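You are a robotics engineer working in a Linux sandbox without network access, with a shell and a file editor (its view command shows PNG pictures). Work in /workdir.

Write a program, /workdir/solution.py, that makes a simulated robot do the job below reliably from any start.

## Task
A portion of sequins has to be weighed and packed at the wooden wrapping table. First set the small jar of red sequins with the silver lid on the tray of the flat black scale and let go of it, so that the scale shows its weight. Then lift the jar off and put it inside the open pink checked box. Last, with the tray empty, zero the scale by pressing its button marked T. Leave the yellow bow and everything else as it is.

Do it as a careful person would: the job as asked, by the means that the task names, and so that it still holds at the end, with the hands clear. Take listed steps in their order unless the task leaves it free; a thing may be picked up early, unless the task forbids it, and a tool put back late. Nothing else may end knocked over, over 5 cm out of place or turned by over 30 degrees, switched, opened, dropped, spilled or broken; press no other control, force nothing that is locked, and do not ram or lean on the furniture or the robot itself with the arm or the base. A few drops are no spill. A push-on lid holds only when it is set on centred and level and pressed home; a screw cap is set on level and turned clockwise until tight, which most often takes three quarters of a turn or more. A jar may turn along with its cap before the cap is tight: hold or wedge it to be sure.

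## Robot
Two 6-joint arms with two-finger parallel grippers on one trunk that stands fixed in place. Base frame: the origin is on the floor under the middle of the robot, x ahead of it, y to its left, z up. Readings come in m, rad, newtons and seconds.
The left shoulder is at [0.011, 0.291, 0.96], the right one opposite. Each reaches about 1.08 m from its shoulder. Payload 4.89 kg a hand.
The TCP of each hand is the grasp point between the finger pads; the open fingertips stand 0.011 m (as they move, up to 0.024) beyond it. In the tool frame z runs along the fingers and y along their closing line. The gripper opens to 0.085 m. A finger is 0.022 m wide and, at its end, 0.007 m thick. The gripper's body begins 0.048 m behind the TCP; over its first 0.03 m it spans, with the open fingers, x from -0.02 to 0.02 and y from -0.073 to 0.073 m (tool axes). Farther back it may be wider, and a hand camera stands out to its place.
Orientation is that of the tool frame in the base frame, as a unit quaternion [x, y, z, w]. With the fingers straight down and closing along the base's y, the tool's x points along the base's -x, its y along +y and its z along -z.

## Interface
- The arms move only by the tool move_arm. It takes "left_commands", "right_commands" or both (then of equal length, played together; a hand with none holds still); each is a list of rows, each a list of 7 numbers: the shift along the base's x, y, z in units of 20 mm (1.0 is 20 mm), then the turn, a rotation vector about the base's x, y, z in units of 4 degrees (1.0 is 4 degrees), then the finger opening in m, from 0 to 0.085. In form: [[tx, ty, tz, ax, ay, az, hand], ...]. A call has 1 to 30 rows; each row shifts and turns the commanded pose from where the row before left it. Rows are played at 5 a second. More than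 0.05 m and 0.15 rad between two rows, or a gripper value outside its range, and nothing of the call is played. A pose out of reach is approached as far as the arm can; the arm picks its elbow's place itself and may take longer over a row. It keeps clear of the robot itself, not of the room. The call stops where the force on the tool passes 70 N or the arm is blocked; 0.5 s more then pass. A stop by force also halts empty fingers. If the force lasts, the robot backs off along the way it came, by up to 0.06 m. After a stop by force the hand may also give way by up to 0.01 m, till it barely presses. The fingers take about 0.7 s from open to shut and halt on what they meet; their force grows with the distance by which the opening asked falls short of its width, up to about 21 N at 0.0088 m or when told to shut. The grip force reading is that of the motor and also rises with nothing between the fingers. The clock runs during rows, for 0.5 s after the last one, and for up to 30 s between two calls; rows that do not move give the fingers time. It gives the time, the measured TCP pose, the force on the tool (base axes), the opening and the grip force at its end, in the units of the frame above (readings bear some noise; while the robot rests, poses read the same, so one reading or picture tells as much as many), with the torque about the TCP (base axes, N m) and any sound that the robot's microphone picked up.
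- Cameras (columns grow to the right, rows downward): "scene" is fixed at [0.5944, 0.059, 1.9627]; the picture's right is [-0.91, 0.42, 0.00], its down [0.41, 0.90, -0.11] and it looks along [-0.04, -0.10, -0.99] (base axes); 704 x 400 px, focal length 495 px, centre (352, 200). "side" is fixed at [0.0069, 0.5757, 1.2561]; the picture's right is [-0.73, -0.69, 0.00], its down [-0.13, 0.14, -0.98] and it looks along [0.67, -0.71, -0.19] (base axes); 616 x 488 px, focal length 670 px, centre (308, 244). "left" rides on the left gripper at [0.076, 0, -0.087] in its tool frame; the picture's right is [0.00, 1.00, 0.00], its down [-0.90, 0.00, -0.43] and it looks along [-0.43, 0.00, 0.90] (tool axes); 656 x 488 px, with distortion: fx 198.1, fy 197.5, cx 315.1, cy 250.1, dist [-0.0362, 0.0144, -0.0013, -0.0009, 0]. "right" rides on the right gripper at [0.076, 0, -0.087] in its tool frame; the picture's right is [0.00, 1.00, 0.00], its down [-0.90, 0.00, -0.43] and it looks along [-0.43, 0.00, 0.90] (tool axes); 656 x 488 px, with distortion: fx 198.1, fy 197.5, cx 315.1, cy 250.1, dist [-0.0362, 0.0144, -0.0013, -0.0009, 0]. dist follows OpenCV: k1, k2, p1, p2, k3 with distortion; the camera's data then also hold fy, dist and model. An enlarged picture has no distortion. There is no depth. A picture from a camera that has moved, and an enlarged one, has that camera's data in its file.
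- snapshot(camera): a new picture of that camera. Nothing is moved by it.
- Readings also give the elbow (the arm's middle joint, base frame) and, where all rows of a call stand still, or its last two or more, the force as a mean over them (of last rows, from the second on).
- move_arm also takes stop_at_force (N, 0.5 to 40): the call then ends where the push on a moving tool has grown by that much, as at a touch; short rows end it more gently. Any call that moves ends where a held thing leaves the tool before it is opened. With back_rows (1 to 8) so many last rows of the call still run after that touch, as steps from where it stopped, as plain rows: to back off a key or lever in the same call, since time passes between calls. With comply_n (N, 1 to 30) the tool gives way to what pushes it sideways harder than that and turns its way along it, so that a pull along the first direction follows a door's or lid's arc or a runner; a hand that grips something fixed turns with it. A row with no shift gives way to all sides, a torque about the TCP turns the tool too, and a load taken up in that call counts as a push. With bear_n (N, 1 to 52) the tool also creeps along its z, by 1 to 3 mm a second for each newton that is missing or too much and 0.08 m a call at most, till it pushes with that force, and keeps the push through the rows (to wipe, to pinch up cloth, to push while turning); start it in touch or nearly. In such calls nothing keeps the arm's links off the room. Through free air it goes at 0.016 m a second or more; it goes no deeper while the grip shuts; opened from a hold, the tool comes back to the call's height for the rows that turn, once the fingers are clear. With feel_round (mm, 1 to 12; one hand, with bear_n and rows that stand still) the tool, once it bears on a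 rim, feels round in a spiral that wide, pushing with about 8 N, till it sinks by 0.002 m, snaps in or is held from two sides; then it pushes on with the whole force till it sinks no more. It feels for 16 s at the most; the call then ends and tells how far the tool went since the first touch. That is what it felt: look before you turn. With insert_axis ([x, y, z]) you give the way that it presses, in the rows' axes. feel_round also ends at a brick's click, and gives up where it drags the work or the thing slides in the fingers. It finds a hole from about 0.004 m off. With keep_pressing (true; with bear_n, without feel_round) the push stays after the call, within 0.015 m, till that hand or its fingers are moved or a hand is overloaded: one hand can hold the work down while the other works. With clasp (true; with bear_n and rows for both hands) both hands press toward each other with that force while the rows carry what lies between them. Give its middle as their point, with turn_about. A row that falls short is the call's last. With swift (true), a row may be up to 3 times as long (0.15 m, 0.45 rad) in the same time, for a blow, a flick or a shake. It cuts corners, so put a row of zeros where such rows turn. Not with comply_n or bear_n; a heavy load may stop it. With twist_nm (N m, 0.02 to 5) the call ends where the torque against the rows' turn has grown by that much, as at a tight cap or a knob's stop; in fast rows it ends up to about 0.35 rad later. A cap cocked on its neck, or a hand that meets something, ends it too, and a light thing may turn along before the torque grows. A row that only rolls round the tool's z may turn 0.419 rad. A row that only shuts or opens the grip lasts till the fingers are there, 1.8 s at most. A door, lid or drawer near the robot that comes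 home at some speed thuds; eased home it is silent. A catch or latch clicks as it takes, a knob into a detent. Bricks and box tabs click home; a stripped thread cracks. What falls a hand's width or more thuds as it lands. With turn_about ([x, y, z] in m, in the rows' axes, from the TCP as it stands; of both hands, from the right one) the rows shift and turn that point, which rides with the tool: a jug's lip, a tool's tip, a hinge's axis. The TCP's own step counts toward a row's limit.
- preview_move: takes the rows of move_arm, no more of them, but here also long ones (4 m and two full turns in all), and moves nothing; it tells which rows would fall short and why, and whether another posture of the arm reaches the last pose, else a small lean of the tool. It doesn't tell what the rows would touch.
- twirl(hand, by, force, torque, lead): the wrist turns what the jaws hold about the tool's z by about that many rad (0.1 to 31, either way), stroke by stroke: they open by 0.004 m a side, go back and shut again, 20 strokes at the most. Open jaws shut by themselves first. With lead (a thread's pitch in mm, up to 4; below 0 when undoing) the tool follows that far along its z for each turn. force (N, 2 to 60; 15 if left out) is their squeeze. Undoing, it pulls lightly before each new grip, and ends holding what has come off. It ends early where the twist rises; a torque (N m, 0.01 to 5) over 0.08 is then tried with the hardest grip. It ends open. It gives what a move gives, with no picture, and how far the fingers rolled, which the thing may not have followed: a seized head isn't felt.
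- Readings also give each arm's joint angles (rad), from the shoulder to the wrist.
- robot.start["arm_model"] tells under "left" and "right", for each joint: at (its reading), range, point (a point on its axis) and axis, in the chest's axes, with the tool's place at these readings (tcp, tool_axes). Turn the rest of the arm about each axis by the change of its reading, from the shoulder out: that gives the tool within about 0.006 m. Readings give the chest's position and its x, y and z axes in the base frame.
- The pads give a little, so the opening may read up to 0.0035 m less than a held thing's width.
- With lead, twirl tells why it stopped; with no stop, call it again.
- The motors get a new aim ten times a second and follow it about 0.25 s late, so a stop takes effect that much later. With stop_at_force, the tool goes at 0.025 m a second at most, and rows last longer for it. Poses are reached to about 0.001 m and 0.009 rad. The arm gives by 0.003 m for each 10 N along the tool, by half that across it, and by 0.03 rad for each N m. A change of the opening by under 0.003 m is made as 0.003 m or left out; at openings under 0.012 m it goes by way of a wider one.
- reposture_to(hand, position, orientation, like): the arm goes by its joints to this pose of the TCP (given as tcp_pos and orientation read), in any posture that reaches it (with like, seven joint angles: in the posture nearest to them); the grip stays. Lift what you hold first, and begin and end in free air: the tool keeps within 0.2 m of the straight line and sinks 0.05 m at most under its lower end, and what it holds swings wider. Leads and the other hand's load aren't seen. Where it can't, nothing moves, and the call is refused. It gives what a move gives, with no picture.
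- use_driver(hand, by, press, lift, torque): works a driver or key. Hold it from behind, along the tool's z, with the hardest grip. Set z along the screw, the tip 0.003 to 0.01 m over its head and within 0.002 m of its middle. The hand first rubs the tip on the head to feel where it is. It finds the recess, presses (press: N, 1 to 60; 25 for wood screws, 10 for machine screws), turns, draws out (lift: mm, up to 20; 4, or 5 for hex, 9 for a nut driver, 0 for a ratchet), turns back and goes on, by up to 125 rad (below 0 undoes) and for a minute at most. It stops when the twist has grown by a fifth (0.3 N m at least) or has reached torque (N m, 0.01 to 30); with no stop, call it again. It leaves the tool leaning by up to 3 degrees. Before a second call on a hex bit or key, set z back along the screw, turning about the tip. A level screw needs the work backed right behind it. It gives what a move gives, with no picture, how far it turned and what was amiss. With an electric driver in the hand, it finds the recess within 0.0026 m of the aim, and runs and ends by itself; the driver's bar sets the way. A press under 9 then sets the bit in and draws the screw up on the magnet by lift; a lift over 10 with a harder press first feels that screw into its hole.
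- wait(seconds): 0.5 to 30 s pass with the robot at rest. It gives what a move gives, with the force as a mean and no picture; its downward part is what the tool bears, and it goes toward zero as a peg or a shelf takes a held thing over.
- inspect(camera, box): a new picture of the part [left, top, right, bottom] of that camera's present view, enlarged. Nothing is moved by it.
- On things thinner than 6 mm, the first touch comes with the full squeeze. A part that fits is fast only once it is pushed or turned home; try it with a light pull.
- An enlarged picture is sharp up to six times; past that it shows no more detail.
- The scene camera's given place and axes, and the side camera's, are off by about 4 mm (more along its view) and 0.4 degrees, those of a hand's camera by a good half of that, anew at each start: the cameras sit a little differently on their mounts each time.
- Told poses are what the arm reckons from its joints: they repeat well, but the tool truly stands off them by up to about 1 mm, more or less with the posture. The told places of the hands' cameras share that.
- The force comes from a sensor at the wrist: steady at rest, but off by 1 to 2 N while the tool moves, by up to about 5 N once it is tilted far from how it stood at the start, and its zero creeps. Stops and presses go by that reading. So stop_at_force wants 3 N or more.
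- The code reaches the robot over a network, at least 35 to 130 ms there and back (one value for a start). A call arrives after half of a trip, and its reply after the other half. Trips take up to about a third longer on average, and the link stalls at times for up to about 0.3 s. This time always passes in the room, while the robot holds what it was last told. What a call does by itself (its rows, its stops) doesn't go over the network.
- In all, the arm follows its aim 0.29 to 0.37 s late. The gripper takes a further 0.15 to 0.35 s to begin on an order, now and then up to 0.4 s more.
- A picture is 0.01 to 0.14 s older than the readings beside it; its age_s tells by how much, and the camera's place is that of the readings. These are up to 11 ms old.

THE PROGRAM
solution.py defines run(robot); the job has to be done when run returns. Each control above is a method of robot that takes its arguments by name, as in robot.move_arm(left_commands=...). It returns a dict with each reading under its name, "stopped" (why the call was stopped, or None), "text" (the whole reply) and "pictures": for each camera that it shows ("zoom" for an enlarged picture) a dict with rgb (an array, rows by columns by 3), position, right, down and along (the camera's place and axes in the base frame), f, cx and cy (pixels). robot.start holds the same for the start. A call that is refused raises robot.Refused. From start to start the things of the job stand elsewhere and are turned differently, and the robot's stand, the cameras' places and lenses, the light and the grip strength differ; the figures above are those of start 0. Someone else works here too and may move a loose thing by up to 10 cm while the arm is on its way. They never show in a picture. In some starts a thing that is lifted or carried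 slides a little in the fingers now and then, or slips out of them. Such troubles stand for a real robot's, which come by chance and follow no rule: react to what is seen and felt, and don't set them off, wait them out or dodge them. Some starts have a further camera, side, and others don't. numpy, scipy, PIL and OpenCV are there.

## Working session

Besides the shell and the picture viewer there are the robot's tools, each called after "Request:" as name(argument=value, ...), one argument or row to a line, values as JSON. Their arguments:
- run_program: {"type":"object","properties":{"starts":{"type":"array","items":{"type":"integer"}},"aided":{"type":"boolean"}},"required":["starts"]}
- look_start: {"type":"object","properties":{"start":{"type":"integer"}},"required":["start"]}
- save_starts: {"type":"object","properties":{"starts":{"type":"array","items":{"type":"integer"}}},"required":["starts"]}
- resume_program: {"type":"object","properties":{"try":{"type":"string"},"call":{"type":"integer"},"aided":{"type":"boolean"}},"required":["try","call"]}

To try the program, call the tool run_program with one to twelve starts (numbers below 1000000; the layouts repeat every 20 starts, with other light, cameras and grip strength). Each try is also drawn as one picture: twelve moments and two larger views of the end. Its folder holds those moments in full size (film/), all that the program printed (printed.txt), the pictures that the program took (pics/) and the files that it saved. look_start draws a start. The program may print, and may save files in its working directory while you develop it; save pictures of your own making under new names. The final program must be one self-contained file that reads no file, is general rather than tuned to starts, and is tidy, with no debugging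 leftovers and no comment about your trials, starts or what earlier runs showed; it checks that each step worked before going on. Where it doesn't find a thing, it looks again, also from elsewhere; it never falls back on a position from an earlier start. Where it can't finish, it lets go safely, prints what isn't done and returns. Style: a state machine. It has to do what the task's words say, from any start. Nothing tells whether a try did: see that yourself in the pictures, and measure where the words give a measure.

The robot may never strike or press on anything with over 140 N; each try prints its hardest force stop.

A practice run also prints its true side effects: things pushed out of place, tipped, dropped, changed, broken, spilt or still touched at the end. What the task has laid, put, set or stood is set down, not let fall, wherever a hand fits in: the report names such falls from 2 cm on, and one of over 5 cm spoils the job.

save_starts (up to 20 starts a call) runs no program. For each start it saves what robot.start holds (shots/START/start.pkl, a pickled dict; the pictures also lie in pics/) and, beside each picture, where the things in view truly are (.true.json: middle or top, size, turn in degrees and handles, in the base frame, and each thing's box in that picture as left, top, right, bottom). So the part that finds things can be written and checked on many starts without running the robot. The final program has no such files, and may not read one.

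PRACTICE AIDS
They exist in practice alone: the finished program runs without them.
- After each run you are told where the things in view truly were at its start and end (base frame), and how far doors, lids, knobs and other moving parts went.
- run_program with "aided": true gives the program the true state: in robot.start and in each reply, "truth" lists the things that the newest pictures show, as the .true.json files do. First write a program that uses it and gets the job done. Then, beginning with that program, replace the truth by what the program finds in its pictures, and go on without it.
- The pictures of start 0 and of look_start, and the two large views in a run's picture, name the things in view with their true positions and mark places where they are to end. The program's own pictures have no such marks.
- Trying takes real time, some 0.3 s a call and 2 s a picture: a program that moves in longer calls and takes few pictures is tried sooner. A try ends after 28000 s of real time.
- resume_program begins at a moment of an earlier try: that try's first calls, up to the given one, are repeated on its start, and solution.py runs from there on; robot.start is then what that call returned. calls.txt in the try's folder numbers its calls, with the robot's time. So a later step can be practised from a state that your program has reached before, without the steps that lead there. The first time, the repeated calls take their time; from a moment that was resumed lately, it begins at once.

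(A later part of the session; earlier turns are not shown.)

View /workdir/dev/m1.png

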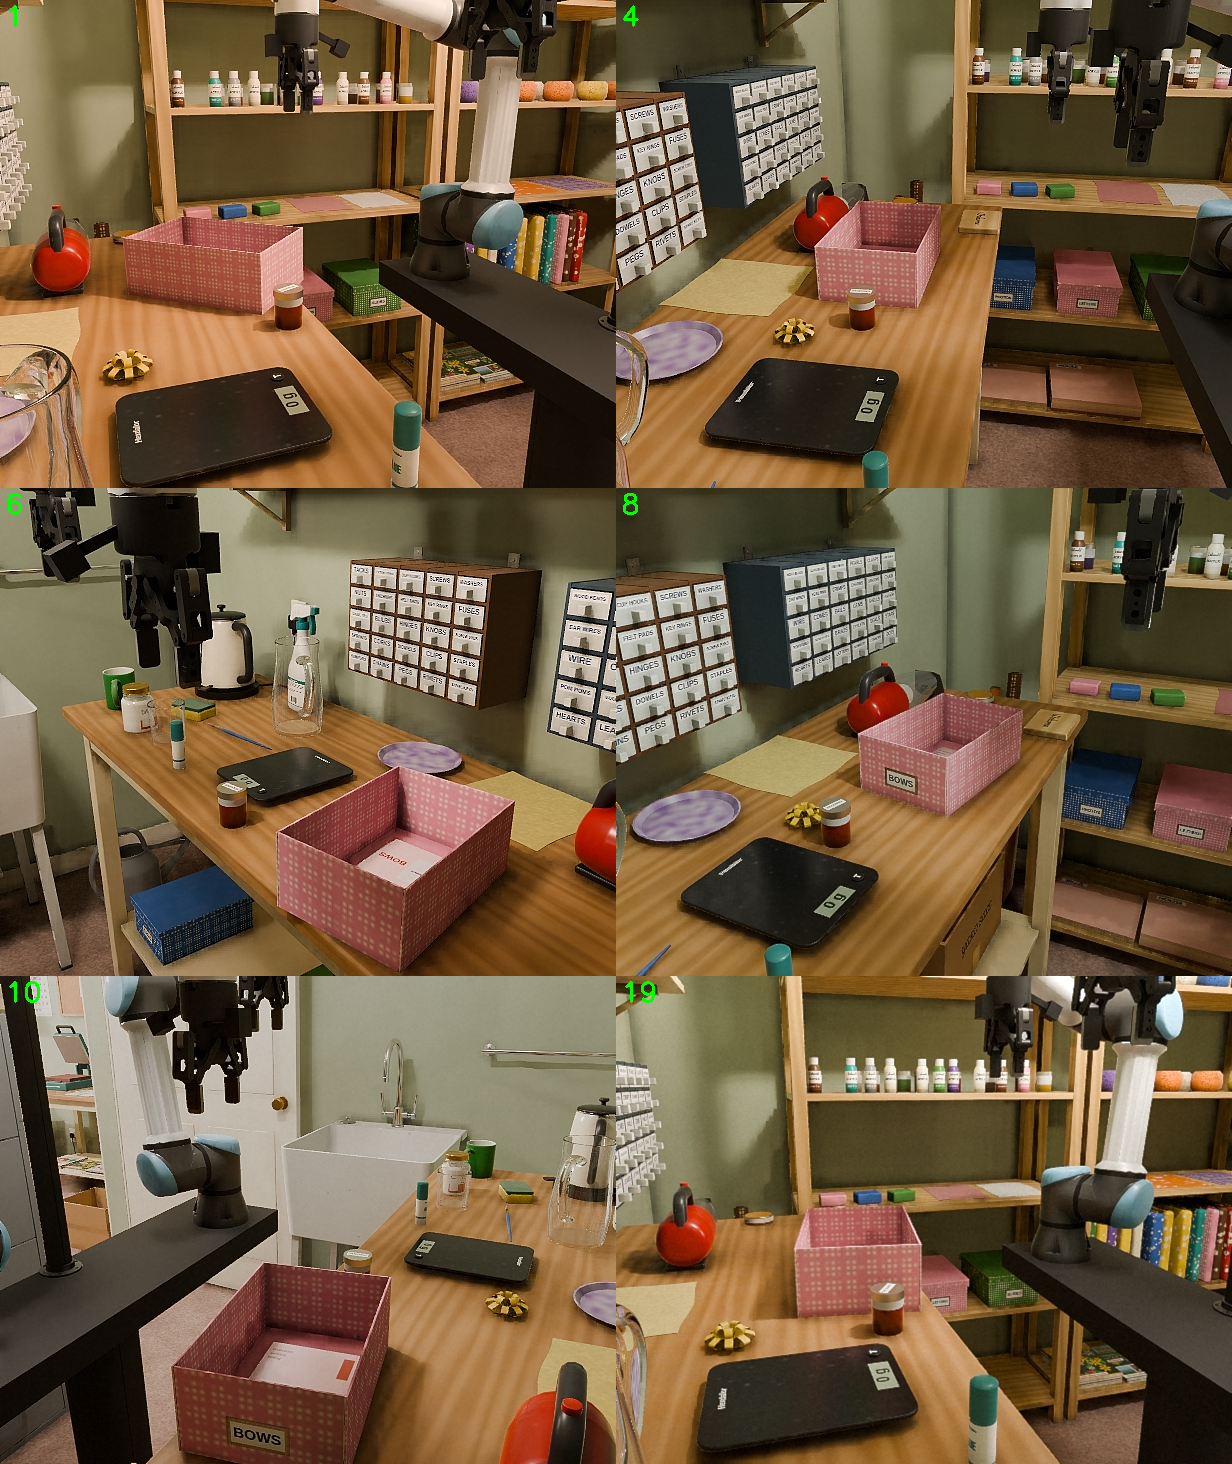

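```bash
cd /workdir; cat > dev/kin.py <<'E'
import numpy as np, pickle
from scipy.spatial.transform import Rotation as Rot
def rod(a,t):
    K=np.array([[0,-a[2],a[1]],[a[2],0,-a[0]],[-a[1],a[0],0]])
    return np.eye(3)+np.sin(t)*K+(1-np.cos(t))*K@K
class Arm:
    def __init__(s,start,hand):
        m=start['arm_model'][hand]
        s.at=np.array(m['at']); s.rng=np.array(m['range']); s.pt=np.array(m['point'])+start['chest position']; s.ax=np.array(m['axis'])
        s.tcp=np.array(m['tcp'])+start['chest position']; s.R=np.array(m['tool_axes']).T
    def fk(s,q):
        R=np.eye(3);t=np.zeros(3);P=[];A=[]
        for i in range(7):
            P.append(R@s.pt[i]+t);A.append(R@s.ax[i])
            r=rod(s.ax[i],q[i]-s.at[i])
            t=t+R@(s.pt[i]-r@s.pt[i]);R=R@r
        return R@s.tcp+t,R@s.R,np.array(P),np.array(A)
    def ik(s,p,R,q):
        q=np.array(q,float)
        for it in range(60):
            p0,R0,P,A=s.fk(q)
            e=np.r_[p-p0,0.3*Rot.from_matrix(R@R0.T).as_rotvec()]
            if np.linalg.norm(e)<3e-4: return q
            J=np.r_[np.cross(A,p0-P).T,0.3*A.T]
            d=J.T@np.linalg.solve(J@J.T+1e-4*np.eye(6),e)
            q=np.clip(q+d*min(1,0.4/np.abs(d).max()),s.rng[:,0],s.rng[:,1])
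        return None
def tool(yaw,tilt):
    return rod([0,0,1],yaw)@rod([0,1,0],tilt)@np.diag([-1.,1,-1])
if __name__=='__main__':
    s=pickle.load(open('shots/0/start.pkl','rb'))
    for hand in ('left','right'):
        a=Arm(s,hand)
        for name,p in (('scale27',[0.768,0.27,0.935]),('scale27hi',[0.768,0.27,1.06]),('scale17',[0.768,0.17,0.935]),('box16',[0.727,-0.305,0.93]),('box16hi',[0.727,-0.305,1.07]),('box14hi',[0.749,-0.226,1.07])):
            print(hand,name)
            for tilt in (0,15,25,35):
                row=''
                for yaw in range(-180,180,20):
                    q0=a.at.copy(); q0[6]+=np.radians(yaw)*(1 if hand=='left' else -1)
                    best=None
                    for dq in (0,2*np.pi,-2*np.pi):
                        q1=q0.copy(); q1[6]=np.clip(q1[6]+dq,-3,3)
                        q=a.ik(np.array(p),tool(np.radians(yaw),np.radians(tilt)),q1)
                        if q is not None: best=q;break
                    row+=' %4d:'%yaw+('  --     ' if best is None else '%4.2f/%4.1f'%(best[3],best[6]))
                print('  ',tilt,row)
    print(tool(0,np.radians(25)))
E
python3 dev/kin.py | cut -c1-290
```

```text
left scale27
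   0  -180:  --      -160:1.31/-2.8 -140:1.31/-2.4 -120:1.31/-2.1 -100:1.31/-1.7  -80:1.31/-1.4  -60:1.31/-1.0  -40:1.31/-0.7  -20:1.31/-0.3    0:1.31/ 0.0   20:1.31/ 0.4   40:1.31/ 0.7   60:1.31/ 1.1   80:1.31/ 1.4  100:1.31/ 1.8  120:1.31/ 2.1  140:1.31/ 2.5  160:1.31/ 2.8
   15  -180:  --      -160:1.53/-2.7 -140:1.47/-2.4 -120:1.40/-2.0 -100:1.30/-1.6  -80:1.21/-1.3  -60:1.12/-0.9  -40:1.04/-0.6  -20:1.00/-0.3    0:1.00/ 0.0   20:1.04/ 0.3   40:1.12/ 0.6   60:1.21/ 1.0   80:1.31/ 1.3  100:1.40/ 1.7  120:1.48/ 2.1  140:1.53/ 2.4  160:1.56/ 2.8
   25  -180:  --      -160:1.65/-2.7 -140:1.56/-2.4 -120:1.44/-2.0 -100:1.30/-1.6  -80:1.13/-1.2  -60:0.97/-0.9  -40:0.83/-0.6  -20:0.75/-0.3    0:0.75/ 0.0   20:0.83/ 0.3   40:0.97/ 0.6   60:1.13/ 0.9   80:1.30/ 1.3  100:1.46/ 1.6  120:1.58/ 2.0  140:1.66/ 2.4  160:1.70/ 2.8
   35  -180:  --      -160:1.75/-2.8 -140:1.64/-2.4 -120:1.49/-2.0 -100:1.29/-1.5  -80:1.06/-1.1  -60:0.81/-0.8  -40:0.57/-0.5  -20:0.39/-0.2    0:0.39/ 0.0   20:0.56/ 0.3   40:0.80/ 0.5   60:1.05/ 0.8   80:1.29/ 1.2  100:1.51/ 1.6  120:1.67/ 2.0  140:1.78/ 2.4  160:1.82/ 2.8
left scale27hi
   0  -180:  --      -160:1.08/-2.8 -140:1.08/-2.4 -120:1.08/-2.1 -100:1.08/-1.7  -80:1.08/-1.4  -60:1.08/-1.0  -40:1.08/-0.7  -20:1.08/-0.3    0:1.08/ 0.0   20:1.08/ 0.4   40:1.08/ 0.7   60:1.08/ 1.1   80:1.08/ 1.4  100:1.08/ 1.8  120:1.08/ 2.1  140:1.08/ 2.5  160:1.08/ 2.8
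   15  -180:  --      -160:1.34/-2.7 -140:1.28/-2.4 -120:1.19/-2.0 -100:1.09/-1.6  -80:0.97/-1.3  -60:0.86/-0.9  -40:0.76/-0.6  -20:0.71/-0.3    0:0.71/ 0.0   20:0.76/ 0.3   40:0.85/ 0.6   60:0.97/ 1.0   80:1.09/ 1.3  100:1.19/ 1.7  120:1.28/ 2.1  140:1.34/ 2.4  160:1.37/ 2.8
   25  -180:  --      -160:1.49/-2.7 -140:1.39/-2.4 -120:1.26/-2.0 -100:1.09/-1.6  -80:0.89/-1.2  -60:0.68/-0.9  -40:0.47/-0.6  -20:0.31/-0.3    0:0.30/ 0.0   20:0.46/ 0.3   40:0.67/ 0.6   60:0.88/ 0.9   80:1.09/ 1.3  100:1.26/ 1.6  120:1.40/ 2.0  140:1.50/ 2.4  160:1.54/ 2.8
   35  -180:  --      -160:1.61/-2.8 -140:1.49/-2.4 -120:1.32/-2.0 -100:1.10/-1.5  -80:0.81/-1.1  -60:0.45/-0.8  -40:  --       -20:  --         0:  --        20:  --        40:0.43/ 0.5   60:0.79/ 0.8   80:1.08/ 1.2  100:1.33/ 1.6  120:1.51/ 2.0  140:1.63/ 2.4  160:1.68/ 2.8
left scale17
   0  -180:1.20/-3.0 -160:1.20/-2.6 -140:1.20/-2.3 -120:1.20/-1.9 -100:1.20/-1.6  -80:1.20/-1.2  -60:1.20/-0.9  -40:1.20/-0.5  -20:1.20/-0.2    0:1.20/ 0.2   20:1.20/ 0.5   40:1.20/ 0.9   60:1.20/ 1.2   80:1.20/ 1.6  100:1.20/ 1.9  120:1.20/ 2.3  140:1.20/ 2.6  160:1.20/ 3.0
   15  -180:1.46/-3.0 -160:1.41/-2.6 -140:1.35/-2.2 -120:1.26/-1.9 -100:1.15/-1.5  -80:1.05/-1.1  -60:0.95/-0.8  -40:0.89/-0.5  -20:0.86/-0.2    0:0.87/ 0.1   20:0.94/ 0.5   40:1.03/ 0.8   60:1.13/ 1.1   80:1.24/ 1.5  100:1.33/ 1.8  120:1.41/ 2.2  140:1.45/ 2.6  160:1.47/ 2.9
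   25  -180:1.60/-3.0 -160:1.53/-2.6 -140:1.43/-2.2 -120:1.29/-1.8 -100:1.12/-1.4  -80:0.94/-1.1  -60:0.76/-0.7  -40:0.61/-0.4  -20:0.54/-0.2    0:0.58/ 0.1   20:0.72/ 0.4   40:0.89/ 0.7   60:1.08/ 1.0   80:1.26/ 1.4  100:1.41/ 1.8  120:1.53/ 2.2  140:1.60/ 2.6  160:1.62/ 2.9
   35  -180:1.71/-3.0 -160:1.62/-2.6 -140:1.49/-2.2 -120:1.32/-1.8 -100:1.09/-1.4  -80:0.81/-1.0  -60:0.50/-0.7  -40:  --       -20:  --         0:  --        20:0.41/ 0.4   40:0.74/ 0.6   60:1.02/ 1.0   80:1.28/ 1.3  100:1.48/ 1.7  120:1.63/ 2.2  140:1.71/ 2.6  160:1.74/ 2.9
left box16
   0  -180:  --      -160:  --      -140:  --      -120:  --      -100:  --       -80:  --       -60:  --       -40:  --       -20:  --         0:  --        20:  --        40:  --        60:  --        80:  --       100:  --       120:  --       140:  --       160:  --     
   15  -180:  --      -160:  --      -140:  --      -120:  --      -100:  --       -80:  --       -60:  --       -40:  --       -20:  --         0:  --        20:  --        40:  --        60:  --        80:  --       100:  --       120:  --       140:  --       160:  --     
   25  -180:  --      -160:  --      -140:  --      -120:  --      -100:  --       -80:  --       -60:  --       -40:  --       -20:  --         0:  --        20:  --        40:  --        60:  --        80:  --       100:0.25/ 2.4  120:0.44/ 2.8  140:  --       160:0.31/-2.8
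   35  -180:0.32/-2.4 -160:  --      -140:  --      -120:  --      -100:  --       -80:  --       -60:  --       -40:  --       -20:  --         0:  --        20:  --        40:  --        60:  --        80:0.20/ 2.0  100:0.60/ 2.4  120:0.73/ 2.8  140:  --       160:0.62/-2.8
left box16hi
   0  -180:  --      -160:  --      -140:  --      -120:  --      -100:  --       -80:  --       -60:  --       -40:  --       -20:  --         0:  --        20:  --        40:  --        60:  --        80:  --       100:  --       120:  --       140:  --       160:  --     
   15  -180:  --      -160:  --      -140:  --      -120:  --      -100:  --       -80:  --       -60:  --       -40:  --       -20:  --         0:  --        20:  --        40:  --        60:  --        80:  --       100:  --       120:  --       140:  --       160:  --     
   25  -180:  --      -160:  --      -140:  --      -120:  --      -100:  --       -80:  --       -60:  --       -40:  --       -20:  --         0:  --        20:  --        40:  --        60:  --        80:  --       100:  --       120:  --       140:  --       160:  --     
   35  -180:  --      -160:  --      -140:  --      -120:  --      -100:  --       -80:  --       -60:  --       -40:  --       -20:  --         0:  --        20:  --        40:  --        60:  --        80:  --       100:0.15/ 2.4  120:0.45/ 2.8  140:  --       160:0.26/-2.8
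left box14hi
   0  -180:  --      -160:  --      -140:  --      -120:  --      -100:  --       -80:  --       -60:  --       -40:  --       -20:  --         0:  --        20:  --        40:  --        60:  --        80:  --       100:  --       120:  --       140:  --       160:  --     
   15  -180:  --      -160:  --      -140:  --      -120:  --      -100:  --       -80:  --       -60:  --       -40:  --       -20:  --         0:  --        20:  --        40:  --        60:  --        80:  --       100:  --       120:  --       140:  --       160:  --     
   25  -180:  --      -160:  --      -140:  --      -120:  --      -100:  --       -80:  --       -60:  --       -40:  --       -20:  --         0:  --        20:  --        40:  --        60:  --        80:  --       100:0.12/ 2.3  120:0.42/ 2.7  140:0.47/ 3.1  160:0.37/-2.9
   35  -180:0.48/-2.5 -160:  --      -140:  --      -120:  --      -100:  --       -80:  --       -60:  --       -40:  --       -20:  --         0:  --        20:  --        40:  --        60:  --        80:  --       100:0.59/ 2.3  120:0.75/ 2.7  140:  --       160:0.70/-2.9
right scale27
   0  -180:  --      -160:  --      -140:  --      -120:  --      -100:  --       -80:  --       -60:  --       -40:  --       -20:  --         0:  --        20:  --        40:  --        60:  --        80:  --       100:  --       120:  --       140:  --       160:  --     
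   15  -180:  --      -160:  --      -140:  --      -120:  --      -100:  --       -80:  --       -60:  --       -40:  --       -20:  --         0:  --        20:  --        40:  --        60:  --        80:  --       100:  --       120:  --       140:  --       160:  --     
   25  -180:  --      -160:0.27/-2.8 -140:  --      -120:0.37/ 2.7 -100:  --       -80:  --       -60:  --       -40:  --       -20:  --         0:  --        20:  --        40:  --        60:  --        80:  --       100:  --       120:  --       140:  --       160:  --     
   35  -180:0.33/-2.5 -160:0.61/-2.9 -140:  --      -120:0.68/ 2.7 -100:0.52/ 2.4  -80:  --       -60:  --       -40:  --       -20:  --         0:  --        20:  --        40:  --        60:  --        80:  --       100:  --       120:  --       140:  --       160:  --     
right scale27hi
   0  -180:  --      -160:  --      -140:  --      -120:  --      -100:  --       -80:  --       -60:  --       -40:  --       -20:  --         0:  --        20:  --        40:  --        60:  --        80:  --       100:  --       120:  --       140:  --       160:  --     
   15  -180:  --      -160:  --      -140:  --      -120:  --      -100:  --       -80:  --       -60:  --       -40:  --       -20:  --         0:  --        20:  --        40:  --        60:  --        80:  --       100:  --       120:  --       140:  --       160:  --     
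   25  -180:  --      -160:  --      -140:  --      -120:  --      -100:  --       -80:  --       -60:  --       -40:  --       -20:  --         0:  --        20:  --        40:  --        60:  --        80:  --       100:  --       120:  --       140:  --       160:  --     
   35  -180:  --      -160:0.31/-2.9 -140:  --      -120:0.42/ 2.7 -100:  --       -80:  --       -60:  --       -40:  --       -20:  --         0:  --        20:  --        40:  --        60:  --        80:  --       100:  --       120:  --       140:  --       160:  --     
right scale17
   0  -180:  --      -160:  --      -140:  --      -120:  --      -100:  --       -80:  --       -60:  --       -40:  --       -20:  --         0:  --        20:  --        40:  --        60:  --        80:  --       100:  --       120:  --       140:  --       160:  --     
   15  -180:0.52/-2.6 -160:0.62/-2.9 -140:0.65/ 3.0 -120:0.62/ 2.6 -100:0.52/ 2.3  -80:0.30/ 1.9  -60:  --       -40:  --       -20:  --         0:  --        20:  --        40:  --        60:  --        80:  --       100:  --       120:  --       140:  --       160:0.32/-2.2
   25  -180:0.76/-2.6 -160:0.88/-2.9 -140:0.91/ 3.0 -120:0.88/ 2.6 -100:0.77/ 2.3  -80:0.54/ 1.9  -60:  --       -40:  --       -20:  --         0:  --        20:  --        40:  --        60:  --        80:  --       100:  --       120:  --       140:  --       160:0.55/-2.2
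   35  -180:0.92/-2.6 -160:1.05/-2.9 -140:1.09/ 3.0 -120:1.06/ 2.6 -100:0.94/ 2.3  -80:0.70/ 1.8  -60:  --       -40:  --       -20:  --         0:  --        20:  --        40:  --        60:  --        80:  --       100:  --       120:  --       140:0.16/-1.8  160:0.69/-2.2
right box16
   0  -180:  --      -160:1.49/ 2.8 -140:1.49/ 2.4 -120:1.49/ 2.1 -100:1.49/ 1.7  -80:1.49/ 1.4  -60:1.49/ 1.0  -40:1.49/ 0.7  -20:1.49/ 0.3    0:1.49/-0.0   20:1.49/-0.4   40:1.49/-0.7   60:1.49/-1.1   80:1.49/-1.4  100:1.49/-1.8  120:1.49/-2.1  140:1.49/-2.5  160:1.49/-2.8
   15  -180:  --      -160:1.72/ 2.7 -140:1.69/ 2.4 -120:1.64/ 2.0 -100:1.56/ 1.6  -80:1.48/ 1.3  -60:1.39/ 0.9  -40:1.31/ 0.6  -20:1.25/ 0.3    0:1.22/-0.0   20:1.22/-0.3   40:1.26/-0.7   60:1.32/-1.0   80:1.40/-1.3  100:1.49/-1.7  120:1.57/-2.1  140:1.64/-2.4  160:1.69/-2.8
   25  -180:  --      -160:1.85/ 2.7 -140:1.81/ 2.3 -120:1.73/ 2.0 -100:1.61/ 1.6  -80:1.46/ 1.2  -60:1.31/ 0.8  -40:1.18/ 0.5  -20:1.07/ 0.3    0:1.02/-0.0   20:1.02/-0.3   40:1.09/-0.6   60:1.21/-0.9   80:1.35/-1.3  100:1.49/-1.6  120:1.62/-2.0  140:1.73/-2.4  160:1.81/-2.8
   35  -180:  --      -160:1.97/ 2.7 -140:1.92/ 2.3 -120:1.81/ 1.9 -100:1.64/ 1.5  -80:1.44/ 1.1  -60:1.23/ 0.8  -40:1.03/ 0.5  -20:0.87/ 0.2    0:0.78/-0.0   20:0.80/-0.3   40:0.91/-0.5   60:1.08/-0.8   80:1.28/-1.2  100:1.49/-1.6  120:1.67/-2.0  140:1.81/-2.4  160:1.91/-2.8
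right box16hi
   0  -180:  --      -160:1.24/ 2.8 -140:1.24/ 2.4 -120:1.24/ 2.1 -100:1.24/ 1.7  -80:1.24/ 1.4  -60:1.24/ 1.0  -40:1.24/ 0.7  -20:1.24/ 0.3    0:1.24/-0.0   20:1.24/-0.4   40:1.24/-0.7   60:1.24/-1.1   80:1.24/-1.4  100:1.24/-1.8  120:1.24/-2.1  140:1.24/-2.5  160:1.24/-2.8
   15  -180:  --      -160:1.51/ 2.7 -140:1.47/ 2.4 -120:1.41/ 2.0 -100:1.33/ 1.6  -80:1.23/ 1.3  -60:1.13/ 0.9  -40:1.04/ 0.6  -20:0.97/ 0.3    0:0.93/-0.0   20:0.94/-0.3   40:0.98/-0.7   60:1.06/-1.0   80:1.16/-1.3  100:1.26/-1.7  120:1.35/-2.1  140:1.43/-2.4  160:1.48/-2.8
   25  -180:  --      -160:1.66/ 2.7 -140:1.61/ 2.3 -120:1.52/ 2.0 -100:1.39/ 1.6  -80:1.23/ 1.2  -60:1.05/ 0.8  -40:0.89/ 0.5  -20:0.75/ 0.3    0:0.68/-0.0   20:0.69/-0.3   40:0.78/-0.6   60:0.93/-0.9   80:1.10/-1.3  100:1.27/-1.6  120:1.42/-2.0  140:1.54/-2.4  160:1.62/-2.8
   35  -180:  --      -160:1.80/ 2.7 -140:1.74/ 2.3 -120:1.62/ 1.9 -100:1.44/ 1.5  -80:1.22/ 1.1  -60:0.97/ 0.8  -40:0.71/ 0.5  -20:0.47/ 0.2    0:0.30/-0.0   20:0.33/-0.3   40:0.54/-0.5   60:0.79/-0.8   80:1.05/-1.2  100:1.28/-1.6  120:1.49/-2.0  140:1.64/-2.4  160:1.75/-2.8
right box14hi
   0  -180:1.09/-3.1 -160:1.09/ 2.9 -140:1.09/ 2.5 -120:1.09/ 2.2 -100:1.09/ 1.8  -80:1.09/ 1.5  -60:1.09/ 1.1  -40:1.09/ 0.8  -20:1.09/ 0.4    0:1.09/ 0.1   20:1.09/-0.3   40:1.09/-0.6   60:1.09/-1.0   80:1.09/-1.3  100:1.09/-1.7  120:1.09/-2.0  140:1.09/-2.4  160:1.09/-2.7
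   15  -180:1.38/-3.0 -160:1.38/ 2.9 -140:1.36/ 2.5 -120:1.30/ 2.1 -100:1.22/ 1.7  -80:1.12/ 1.4  -60:1.00/ 1.0  -40:0.89/ 0.7  -20:0.79/ 0.4    0:0.73/ 0.1   20:0.72/-0.2   40:0.76/-0.5   60:0.85/-0.9   80:0.96/-1.2  100:1.08/-1.6  120:1.18/-1.9  140:1.27/-2.3  160:1.34/-2.7
   25  -180:1.54/-3.0 -160:1.55/ 2.9 -140:1.52/ 2.5 -120:1.43/ 2.1 -100:1.30/ 1.7  -80:1.13/ 1.3  -60:0.93/ 1.0  -40:0.73/ 0.6  -20:0.52/ 0.3    0:0.36/ 0.1   20:0.33/-0.2   40:0.46/-0.5   60:0.66/-0.8   80:0.87/-1.1  100:1.07/-1.5  120:1.24/-1.9  140:1.38/-2.3  160:1.48/-2.7
   35  -180:1.68/-3.1 -160:1.70/ 2.9 -140:1.65/ 2.5 -120:1.55/ 2.1 -100:1.37/ 1.6  -80:1.14/ 1.2  -60:0.86/ 0.9  -40:0.53/ 0.6  -20:  --         0:  --        20:  --        40:  --        60:0.40/-0.7   80:0.77/-1.1  100:1.06/-1.4  120:1.30/-1.9  140:1.48/-2.3  160:1.60/-2.7
[[-0.90630779  0.         -0.42261826]
 [ 0.          1.          0.        ]
 [ 0.42261826  0.         -0.90630779]]
```

```bash
cd /workdir; cat > dev/ortho.py <<'E'
import numpy as np, cv2, pickle, sys
def project(pic,P):
    d=np.asarray(P,float)-pic['position']
    x,y,z=d@pic['right'],d@pic['down'],d@pic['along']
    z=np.where(z>1e-3,z,np.nan)
    x,y=x/z,y/z
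    if 'dist' in pic:
        k1,k2,p1,p2,k3=pic['dist']; r2=x*x+y*y
        k=1+r2*(k1+r2*(k2+r2*k3))
        x,y=x*k+2*p1*x*y+p2*(r2+2*x*x),y*k+p1*(r2+2*y*y)+2*p2*x*y
    return np.stack([pic['cx']+pic['f']*x,pic['cy']+pic.get('fy',pic['f'])*y],-1)
def ortho(pic,z,x0,x1,y0,y1,res):
    X,Y=np.meshgrid(np.arange(x0,x1,res),np.arange(y0,y1,res),indexing='ij')
    uv=np.nan_to_num(project(pic,np.stack([X,Y,np.full_like(X,z)],-1)),nan=-9).astype(np.float32)
    return cv2.remap(pic['rgb'],uv[...,0],uv[...,1],cv2.INTER_LINEAR)
def ray(pic,u,v):
    d=pic['along']+pic['right']*(u-pic['cx'])/pic['f']+pic['down']*(v-pic['cy'])/pic['f']
    return d/np.linalg.norm(d)
E
python3 - <<'E'
import sys; sys.path.insert(0,'/workdir/dev')
from ortho import *
S={n:pickle.load(open(f'/workdir/shots/{n}/start.pkl','rb')) for n in range(20)}
# front edge of the wall shelf: intersect the planes through the edge in several scene views
E_={1:[(1316-704,10),(1218-704,390)],2:[(1958-1408,10),(1915-1408,390)],3:[(5,662-400),(300,790-400)],9:[(5,303),(440,397)],13:[(710-704,672-400),(1070-704,797-400)],5:[(1760-1408,795-400),(2105-1408,652-400)]}
A=[];b=[]
for n,pts in E_.items():
    p=S[n]['pictures']['scene']
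    for u,v in pts:
        d=ray(p,u,v); k=d[0]/d[2]
        A.append([1,-k]); b.append(p['position'][0]-k*p['position'][2])
x=np.linalg.lstsq(np.array(A),np.array(b),rcond=None)[0]; print('shelf edge x,z',x, np.array(A)@x-b)
ims=[ortho(S[n]['pictures']['scene'],0.88,0.45,1.2,-0.85,1.0,0.002) for n in (9,14,15,11)]
cv2.imwrite('/workdir/dev/m1.png',np.vstack([np.hstack(ims[:2]),np.hstack(ims[2:])])[:,:,::-1])
E
```

```text
shelf edge x,z [0.92793449 1.41073773] [ 0.01228162 -0.02956321  0.02929475 -0.00956209  0.00384498 -0.00855897
  0.00662643 -0.00241971 -0.0063869  -0.01291939  0.03846904 -0.02110655]
```

View /workdir/dev/m1.png

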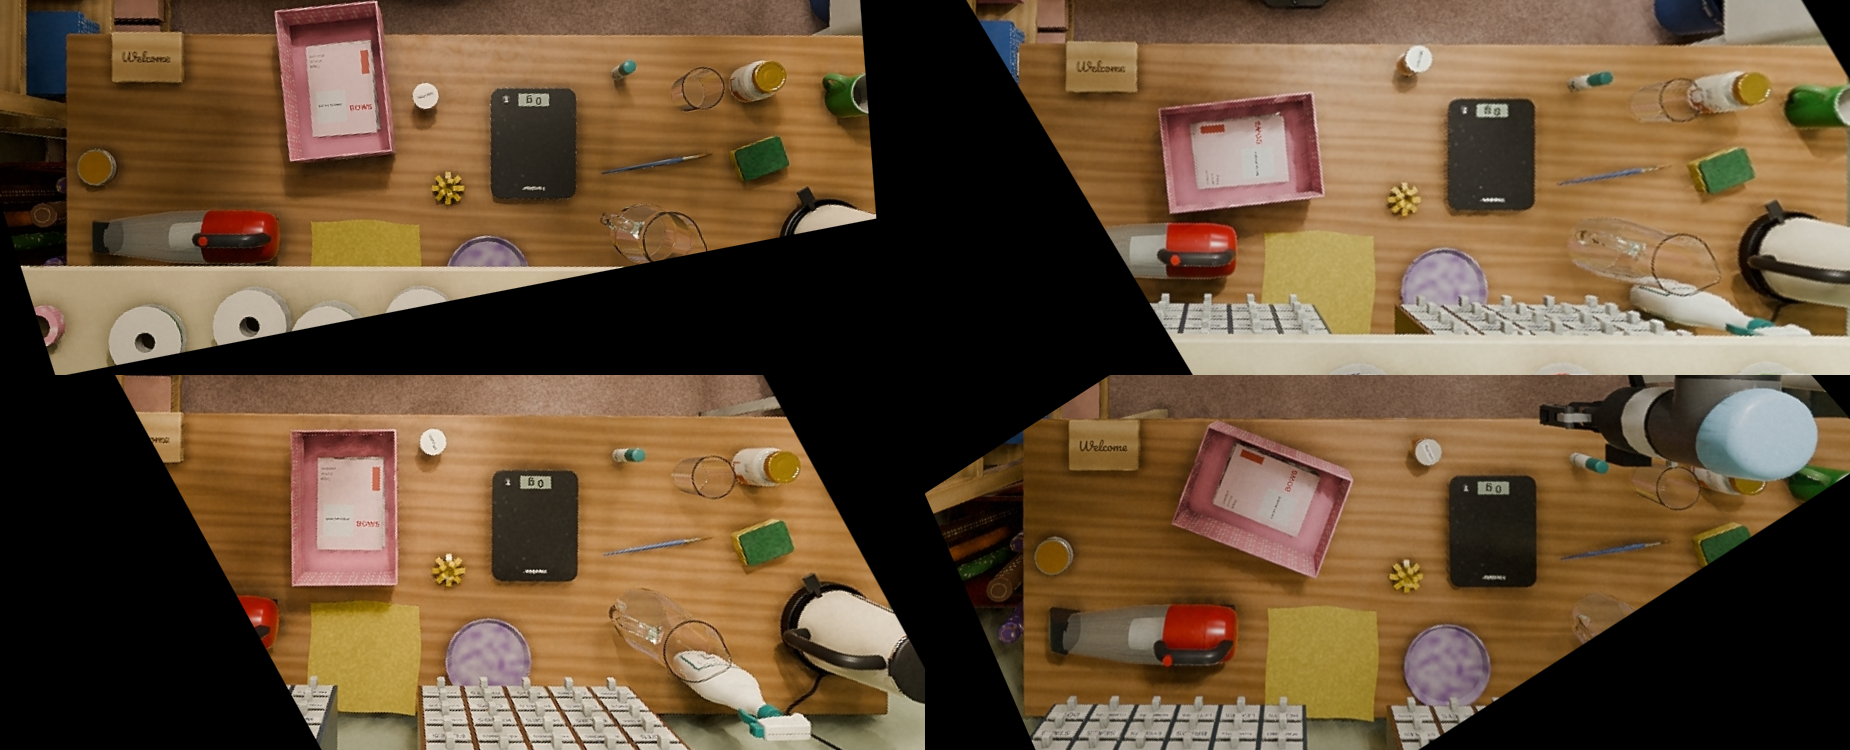

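```bash
cd /workdir; cat > solution.py <<'E'
import numpy as np, pickle, time
from scipy.spatial.transform import Rotation as Rot
def tool(yaw,tilt):
    return (Rot.from_euler('z',yaw,degrees=True)*Rot.from_euler('y',tilt,degrees=True)).as_matrix()@np.diag([-1.,1,-1])
def project(pic,P):
    d=np.asarray(P,float)-pic['position']
    x,y,z=d@pic['right'],d@pic['down'],d@pic['along']
    return np.stack([pic['cx']+pic['f']*x/z,pic['cy']+pic['f']*y/z],-1)
def run(robot):
    st={'r':robot.start}; log=[]
    T={}
    def note(tag,r):
        if 'left_tcp_pos' in r: st['r']=r
        for t in r.get('truth',[]) or []:
            T[t['name']]=t
        r2=st['r']
        print(tag,'| t',r.get('time'),'stop',r['stopped'],'pics',list(r.get('pictures',{})),'p',r2['left_tcp_pos'],'F',r2['left_ft_force'],'op',r2['left_opening'],r2['left_finger_force'],'q',r2['left_joint angles'],'jar',T.get('sequin jar',{}).get('centre'))
        log.append((tag,r))
        return r
    def go(hand,p,R,op,step=0.04,hold=0,**kw):
        r=st['r']; p0=np.array(r[hand+'_tcp_pos']); R0=Rot.from_quat(r[hand+'_orientation'])
        w=(Rot.from_matrix(R)*R0.inv()).as_rotvec(); d=np.array(p)-p0
        n=int(max(1,np.ceil(np.linalg.norm(d)/step),np.ceil(np.linalg.norm(w)/0.13)))
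        rows=[[*(d/n/0.02),*(np.degrees(w)/n/4),op]]*n+[[0]*6+[op]]*hold
        rows=[[float(x) for x in r] for r in rows]
        for i in range(0,len(rows),30):
            r=note('go %s %s'%(hand,np.round(p,3)),robot.move_arm(**{hand+'_commands':rows[i:i+30]},**kw))
            if r['stopped']: print(r['text']); break
        return r
    def zoom(cam,P,half):
        pic=note('snap',robot.snapshot(camera=cam))['pictures'][cam]
        u,v=project(pic,P)
        r=note('zoom',robot.inspect(camera=cam,box=[int(u-half),int(v-half),int(u+half),int(v+half)]))
        print({k:(v.shape if k=='rgb' else v) for k,v in r['pictures']['zoom'].items()})
    print(type(robot.start['truth']))
    note('start',robot.start)
    pan=np.array(T['postal scale pan']['top']); btn=np.array(T['postal scale tare button']['centre'])
    zoom('scene',pan,70); zoom('scene',T['sequin jar']['centre'],25)
    print(log[-1][1]['text']); print(log[-2][1]['text'])
    go('right',[0.4,-0.45,1.2],tool(0,0),0.085)
    print(st['r']['text'])
    jar=np.array(T['sequin jar']['centre'])
    R=tool(90,20)
    go('left',jar+[0,0,0.2],R,0.085)
    note('snap',robot.snapshot(camera='left'))
    note('snap',robot.snapshot(camera='scene'))
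    jar=np.array(T['sequin jar']['centre'])
    go('left',jar+[0,0,0.11],R,0.085)
    zoom('left',jar+[0,0,0.032],60)
    jar=np.array(T['sequin jar']['centre'])
    go('left',jar+[0,0,0.012],R,0.085,step=0.02)
    note('snap',robot.snapshot(camera='left'))
    note('snap',robot.snapshot(camera='side'))
    go('left',jar+[0,0,0.012],R,0.0,hold=4)
    print(st['r']['text'])
    note('snap',robot.snapshot(camera='left'))
    go('left',jar+[0,0,0.07],R,0.0,step=0.02,hold=3)
    note('snap',robot.snapshot(camera='left'))
    go('left',pan+[0,0,0.044+0.03],R,0.0,step=0.03,hold=3)
    note('snap',robot.snapshot(camera='left'))
    go('left',pan+[0,0,0.044-0.01],R,0.0,step=0.004,stop_at_force=4)
    note('snap',robot.snapshot(camera='left'))
    p=np.array(st['r']['left_tcp_pos'])
    go('left',p,R,0.085,hold=4)
    go('left',p+[0,0,0.1],R,0.085,step=0.02)
    zoom('left',btn+[0,0.055,0],100)
    zoom('scene',pan,70)
    go('left',btn+[-0.0,0,0.1],tool(0,0),0.0)
    zoom('left',btn,60)
    note('snap',robot.snapshot(camera='side'))
    go('left',btn+[0,0,0.04],tool(0,0),0.0,step=0.02)
    note('snap',robot.snapshot(camera='left'))
    go('left',btn+[0,0,0.01],tool(0,0),0.0,step=0.003,stop_at_force=6)
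    note('snap',robot.snapshot(camera='left'))
    note('wait',robot.wait(seconds=0.5))
    go('left',btn+[0,0,0.1],tool(0,0),0.085,step=0.02)
    zoom('left',btn+[0,0.055,0],100)
    pickle.dump(log,open('log.pkl','wb'))
E
```

```text
(no output)
```

Request:
run_program(
  starts=[0],
  aided=true,
)

```text
start 0: the program crashed; ended at 0 s after 2 calls; force stops 0; side effects: none; picture: runs/002_start0/film.png
truly, at the start (base frame, m): sequin jar middle [0.556, -0.107, 0.912], turned 125.0 degrees; postal scale pan top [0.768, 0.17, 0.898], turned -90.0 degrees; bow box middle [0.725, -0.213, 0.935], turned -3.0 degrees; postal scale tare button middle [0.664, 0.115, 0.899], slid to -0.0 (shut 0.0, open 0.002); envelope middle [0.725, -0.216, 0.889], turned -5.0 degrees; envelope middle [0.729, -0.212, 0.885], turned -3.0 degrees
truly, at the end (base frame, m): sequin jar middle [0.556, -0.107, 0.912], turned 125.0 degrees; postal scale pan top [0.768, 0.17, 0.898], turned -90.0 degrees; bow box middle [0.725, -0.213, 0.935], turned -3.0 degrees; postal scale tare button middle [0.664, 0.115, 0.899], slid to -0.0 (shut 0.0, open 0.002); envelope middle [0.725, -0.216, 0.889], turned -5.0 degrees; envelope middle [0.729, -0.212, 0.885], turned -3.0 degrees
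truly, parts that move: postal scale tare button slides from 0 (shut) to 2 (open) mm: -0 at the start, -0 to -0 on the way, -0 at the end
<class 'list'>
start | t 0.0 stop None pics ['scene', 'right', 'left', 'side'] p [0.3503, 0.1662, 1.2994] F [0.0, 0.0, 0.0] op 0.085 0.0 q [0.363, -0.222, 0.0, 1.353, 1.131, 1.571, 0.363] jar [0.556, -0.107, 0.912]
snap | t None stop None pics ['scene'] p [0.3503, 0.1662, 1.2994] F [0.0, 0.0, 0.0] op 0.085 0.0 q [0.363, -0.222, 0.0, 1.353, 1.131, 1.571, 0.363] jar [0.556, -0.107, 0.912]
Traceback (most recent call last):
  File "solution.py", line 38, in run
    zoom('scene',pan,70); zoom('scene',T['sequin jar']['centre'],25)
    ~~~~^^^^^^^^^^^^^^^^
  File "solution.py", line 33, in zoom
    r=note('zoom',robot.inspect(camera=cam,box=[int(u-half),int(v-half),int(u+half),int(v+half)]))
                  ~~~~~~~~~~~~~^^^^^^^^^^^^^^^^^^^^^^^^^^^^^^^^^^^^^^^^^^^^^^^^^^^^^^^^^^^^^^^^^^
Refused: 406 is not a number from 0 to 400
```

```bash
cd /workdir; python3 - <<'E'
s=open('solution.py').read()
s=s.replace("        u,v=project(pic,P)\n","        u,v=project(pic,P); H,W=pic['rgb'].shape[:2]; u=np.clip(u,half,W-half); v=np.clip(v,half,H-half)\n")
open('solution.py','w').write(s)
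E
```

```text
(no output)
```

Request:
run_program(
  starts=[0],
  aided=true,
)

```text
start 0: the program ran to its end; ended at 35 s after 40 calls; force stops 0; side effects: none; picture: runs/003_start0/film.png
truly, at the start (base frame, m): sequin jar middle [0.556, -0.107, 0.912], turned 125.0 degrees; postal scale pan top [0.768, 0.17, 0.898], turned -90.0 degrees; bow box middle [0.725, -0.213, 0.935], turned -3.0 degrees; postal scale tare button middle [0.664, 0.115, 0.899], slid to -0.0 (shut 0.0, open 0.002); envelope middle [0.725, -0.216, 0.889], turned -5.0 degrees; envelope middle [0.729, -0.212, 0.885], turned -3.0 degrees
truly, at the end (base frame, m): sequin jar middle [0.768, 0.17, 0.93], turned 126.0 degrees; postal scale pan top [0.768, 0.17, 0.898], turned -90.0 degrees; bow box middle [0.725, -0.213, 0.935], turned -3.0 degrees; postal scale tare button middle [0.664, 0.115, 0.899], slid to -0.0 (shut 0.0, open 0.002); postal scale middle [0.75, 0.17, 0.889], turned -90.0 degrees; gift bow middle [0.84, 0.0, 0.895], turned 90.0 degrees; glue stick middle [0.61, 0.34, 0.928], turned 90.0 degrees; envelope middle [0.729, -0.212, 0.885], turned -3.0 degrees; envelope middle [0.725, -0.216, 0.889], turned -5.0 degrees; art brush middle [0.79, 0.42, 0.885], turned 100.0 degrees; water jug middle [0.92, 0.36, 0.985], turned -110.0 degrees; paint palette middle [1.02, 0.08, 0.886], turned 90.0 degrees; brush glass middle [0.65, 0.48, 0.926], turned 90.0 degrees; wooden plaque middle [0.58, -0.6, 0.889], turned 90.0 degrees; pegs drawer middle [1.07, 0.12, 1.049], slid to 0.0 (shut 0.0, open 0.105); rivets drawer middle [1.07, 0.048, 1.049], slid to 0.0 (shut 0.0, open 0.105)
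truly, parts that move: postal scale tare button slides from 0 (shut) to 2 (open) mm: -0 at the start, -0 to 1.5 on the way, -0 at the end; chains drawer slides from 0 (shut) to 105 (open) mm: -0 at the start, -0 to -0 on the way, -0 at the end; pegs drawer slides from 0 (shut) to 105 (open) mm: 0 at the start, 0 to 0 on the way, 0 at the end; bumpers drawer slides from 0 (shut) to 105 (open) mm: 0 at the start, 0 to 0 on the way, 0 at the end; corks drawer slides from 0 (shut) to 105 (open) mm: 0 at the start, 0 to 0 on the way, 0 at the end; dowels drawer slides from 0 (shut) to 105 (open) mm: 0 at the start, 0 to 0 on the way, 0 at the end; rivets drawer slides from 0 (shut) to 105 (open) mm: 0 at the start, 0 to 0 on the way, 0 at the end; bulbs drawer slides from 0 (shut) to 105 (open) mm: 0 at the start, 0 to 0 on the way, 0 at the end
p 0.0 17.4 q [0.269, 0.499, 0.0, 1.475, 1.974, 1.573, 0.271] jar [0.768, 0.17, 0.93]
go left [0.664 0.115 0.909] | t 32.3 stop stopped in row 8 (left hand): the force on the tool changed by as much as was asked; the commanded pose now lies on the row's line, as far along as the tool got pics [] p [0.6637, 0.1148, 0.9226] F [0.0, -0.4, 2.3] op 0.0 10.6 q [0.267, 0.51, 0.0, 1.499, 2.009, 1.564, 0.269] jar [0.768, 0.17, 0.93]
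time: 32.3
left_tcp_pos: [0.6637, 0.1148, 0.9226]
left_orientation: [-0.001, 1.0, -0.003, -0.001]
left_ft_force: [0.0, -0.4, 2.3]
left_moment: [0.05, -0.03, 0.01]
left_opening: 0.0
left_finger_force: 10.6
left_joint angles: [0.267, 0.51, 0.0, 1.499, 2.009, 1.564, 0.269]
left_elbow: [0.2581, 0.3589, 1.331]
right_tcp_pos: [0.4001, -0.4497, 1.1996]
right_orientation: [0.0, 1.0, 0.0, 0.0]
right_ft_force: [-0.5, -0.4, -0.8]
right_moment: [0.06, -0.08, 0.01]
right_opening: 0.085
right_finger_force: 0.1
right_joint angles: [-0.49, -0.405, 0.0, 1.742, 1.337, 1.571, -0.49]
right_elbow: [-0.0841, -0.3351, 1.3511]
left joints allow a turn about the tool's z of: [3.316, -2.793]
chest position: [0.0001, -0.0002, 0.9601]
chest axes: [[1.0, 0.0, 0.0], [0.0, 1.0, 0.0], [0.0, 0.0, 1.0]]
heard: click
stopped in row 8 (left hand): the force on the tool changed by as much as was asked; the commanded pose now lies on the row's line, as far along as the tool got
snap | t None stop None pics ['left'] p [0.6637, 0.1148, 0.9226] F [0.0, -0.4, 2.3] op 0.0 10.6 q [0.267, 0.51, 0.0, 1.499, 2.009, 1.564, 0.269] jar [0.768, 0.17, 0.93]
wait | t 33.5 stop None pics [] p [0.6637, 0.1148, 0.9227] F [0.1, -0.5, 2.5] op 0.0 10.5 q [0.267, 0.51, 0.0, 1.499, 2.009, 1.564, 0.269] jar [0.768, 0.17, 0.93]
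go left [0.664 0.115 0.999] | t 35.0 stop None pics [] p [0.6647, 0.1153, 0.9981] F [-0.8, 0.6, -0.2] op 0.085 0.1 q [0.267, 0.447, 0.0, 1.391, 1.845, 1.569, 0.269] jar [0.768, 0.17, 0.93]
snap | t None stop None pics ['left'] p [0.6647, 0.1153, 0.9981] F [-0.8, 0.6, -0.2] op 0.085 0.1 q [0.267, 0.447, 0.0, 1.391, 1.845, 1.569, 0.269] jar [0.768, 0.17, 0.93]
zoom | t None stop None pics ['zoom'] p [0.6647, 0.1153, 0.9981] F [-0.8, 0.6, -0.2] op 0.085 0.1 q [0.267, 0.447, 0.0, 1.391, 1.845, 1.569, 0.269] jar [0.768, 0.17, 0.93]
{'position': array([0.5872, 0.1155, 1.0839]), 'right': array([-0.0015,  1.    , -0.0035]), 'down': array([0.9003, 0.0029, 0.4353]), 'along': array([ 0.4353, -0.0024, -0.9003]), 'f': 472.2, 'cx': 195.5, 'cy': 273.2, 'age_s': 0.024, 'rgb': (489, 656, 3)}
```

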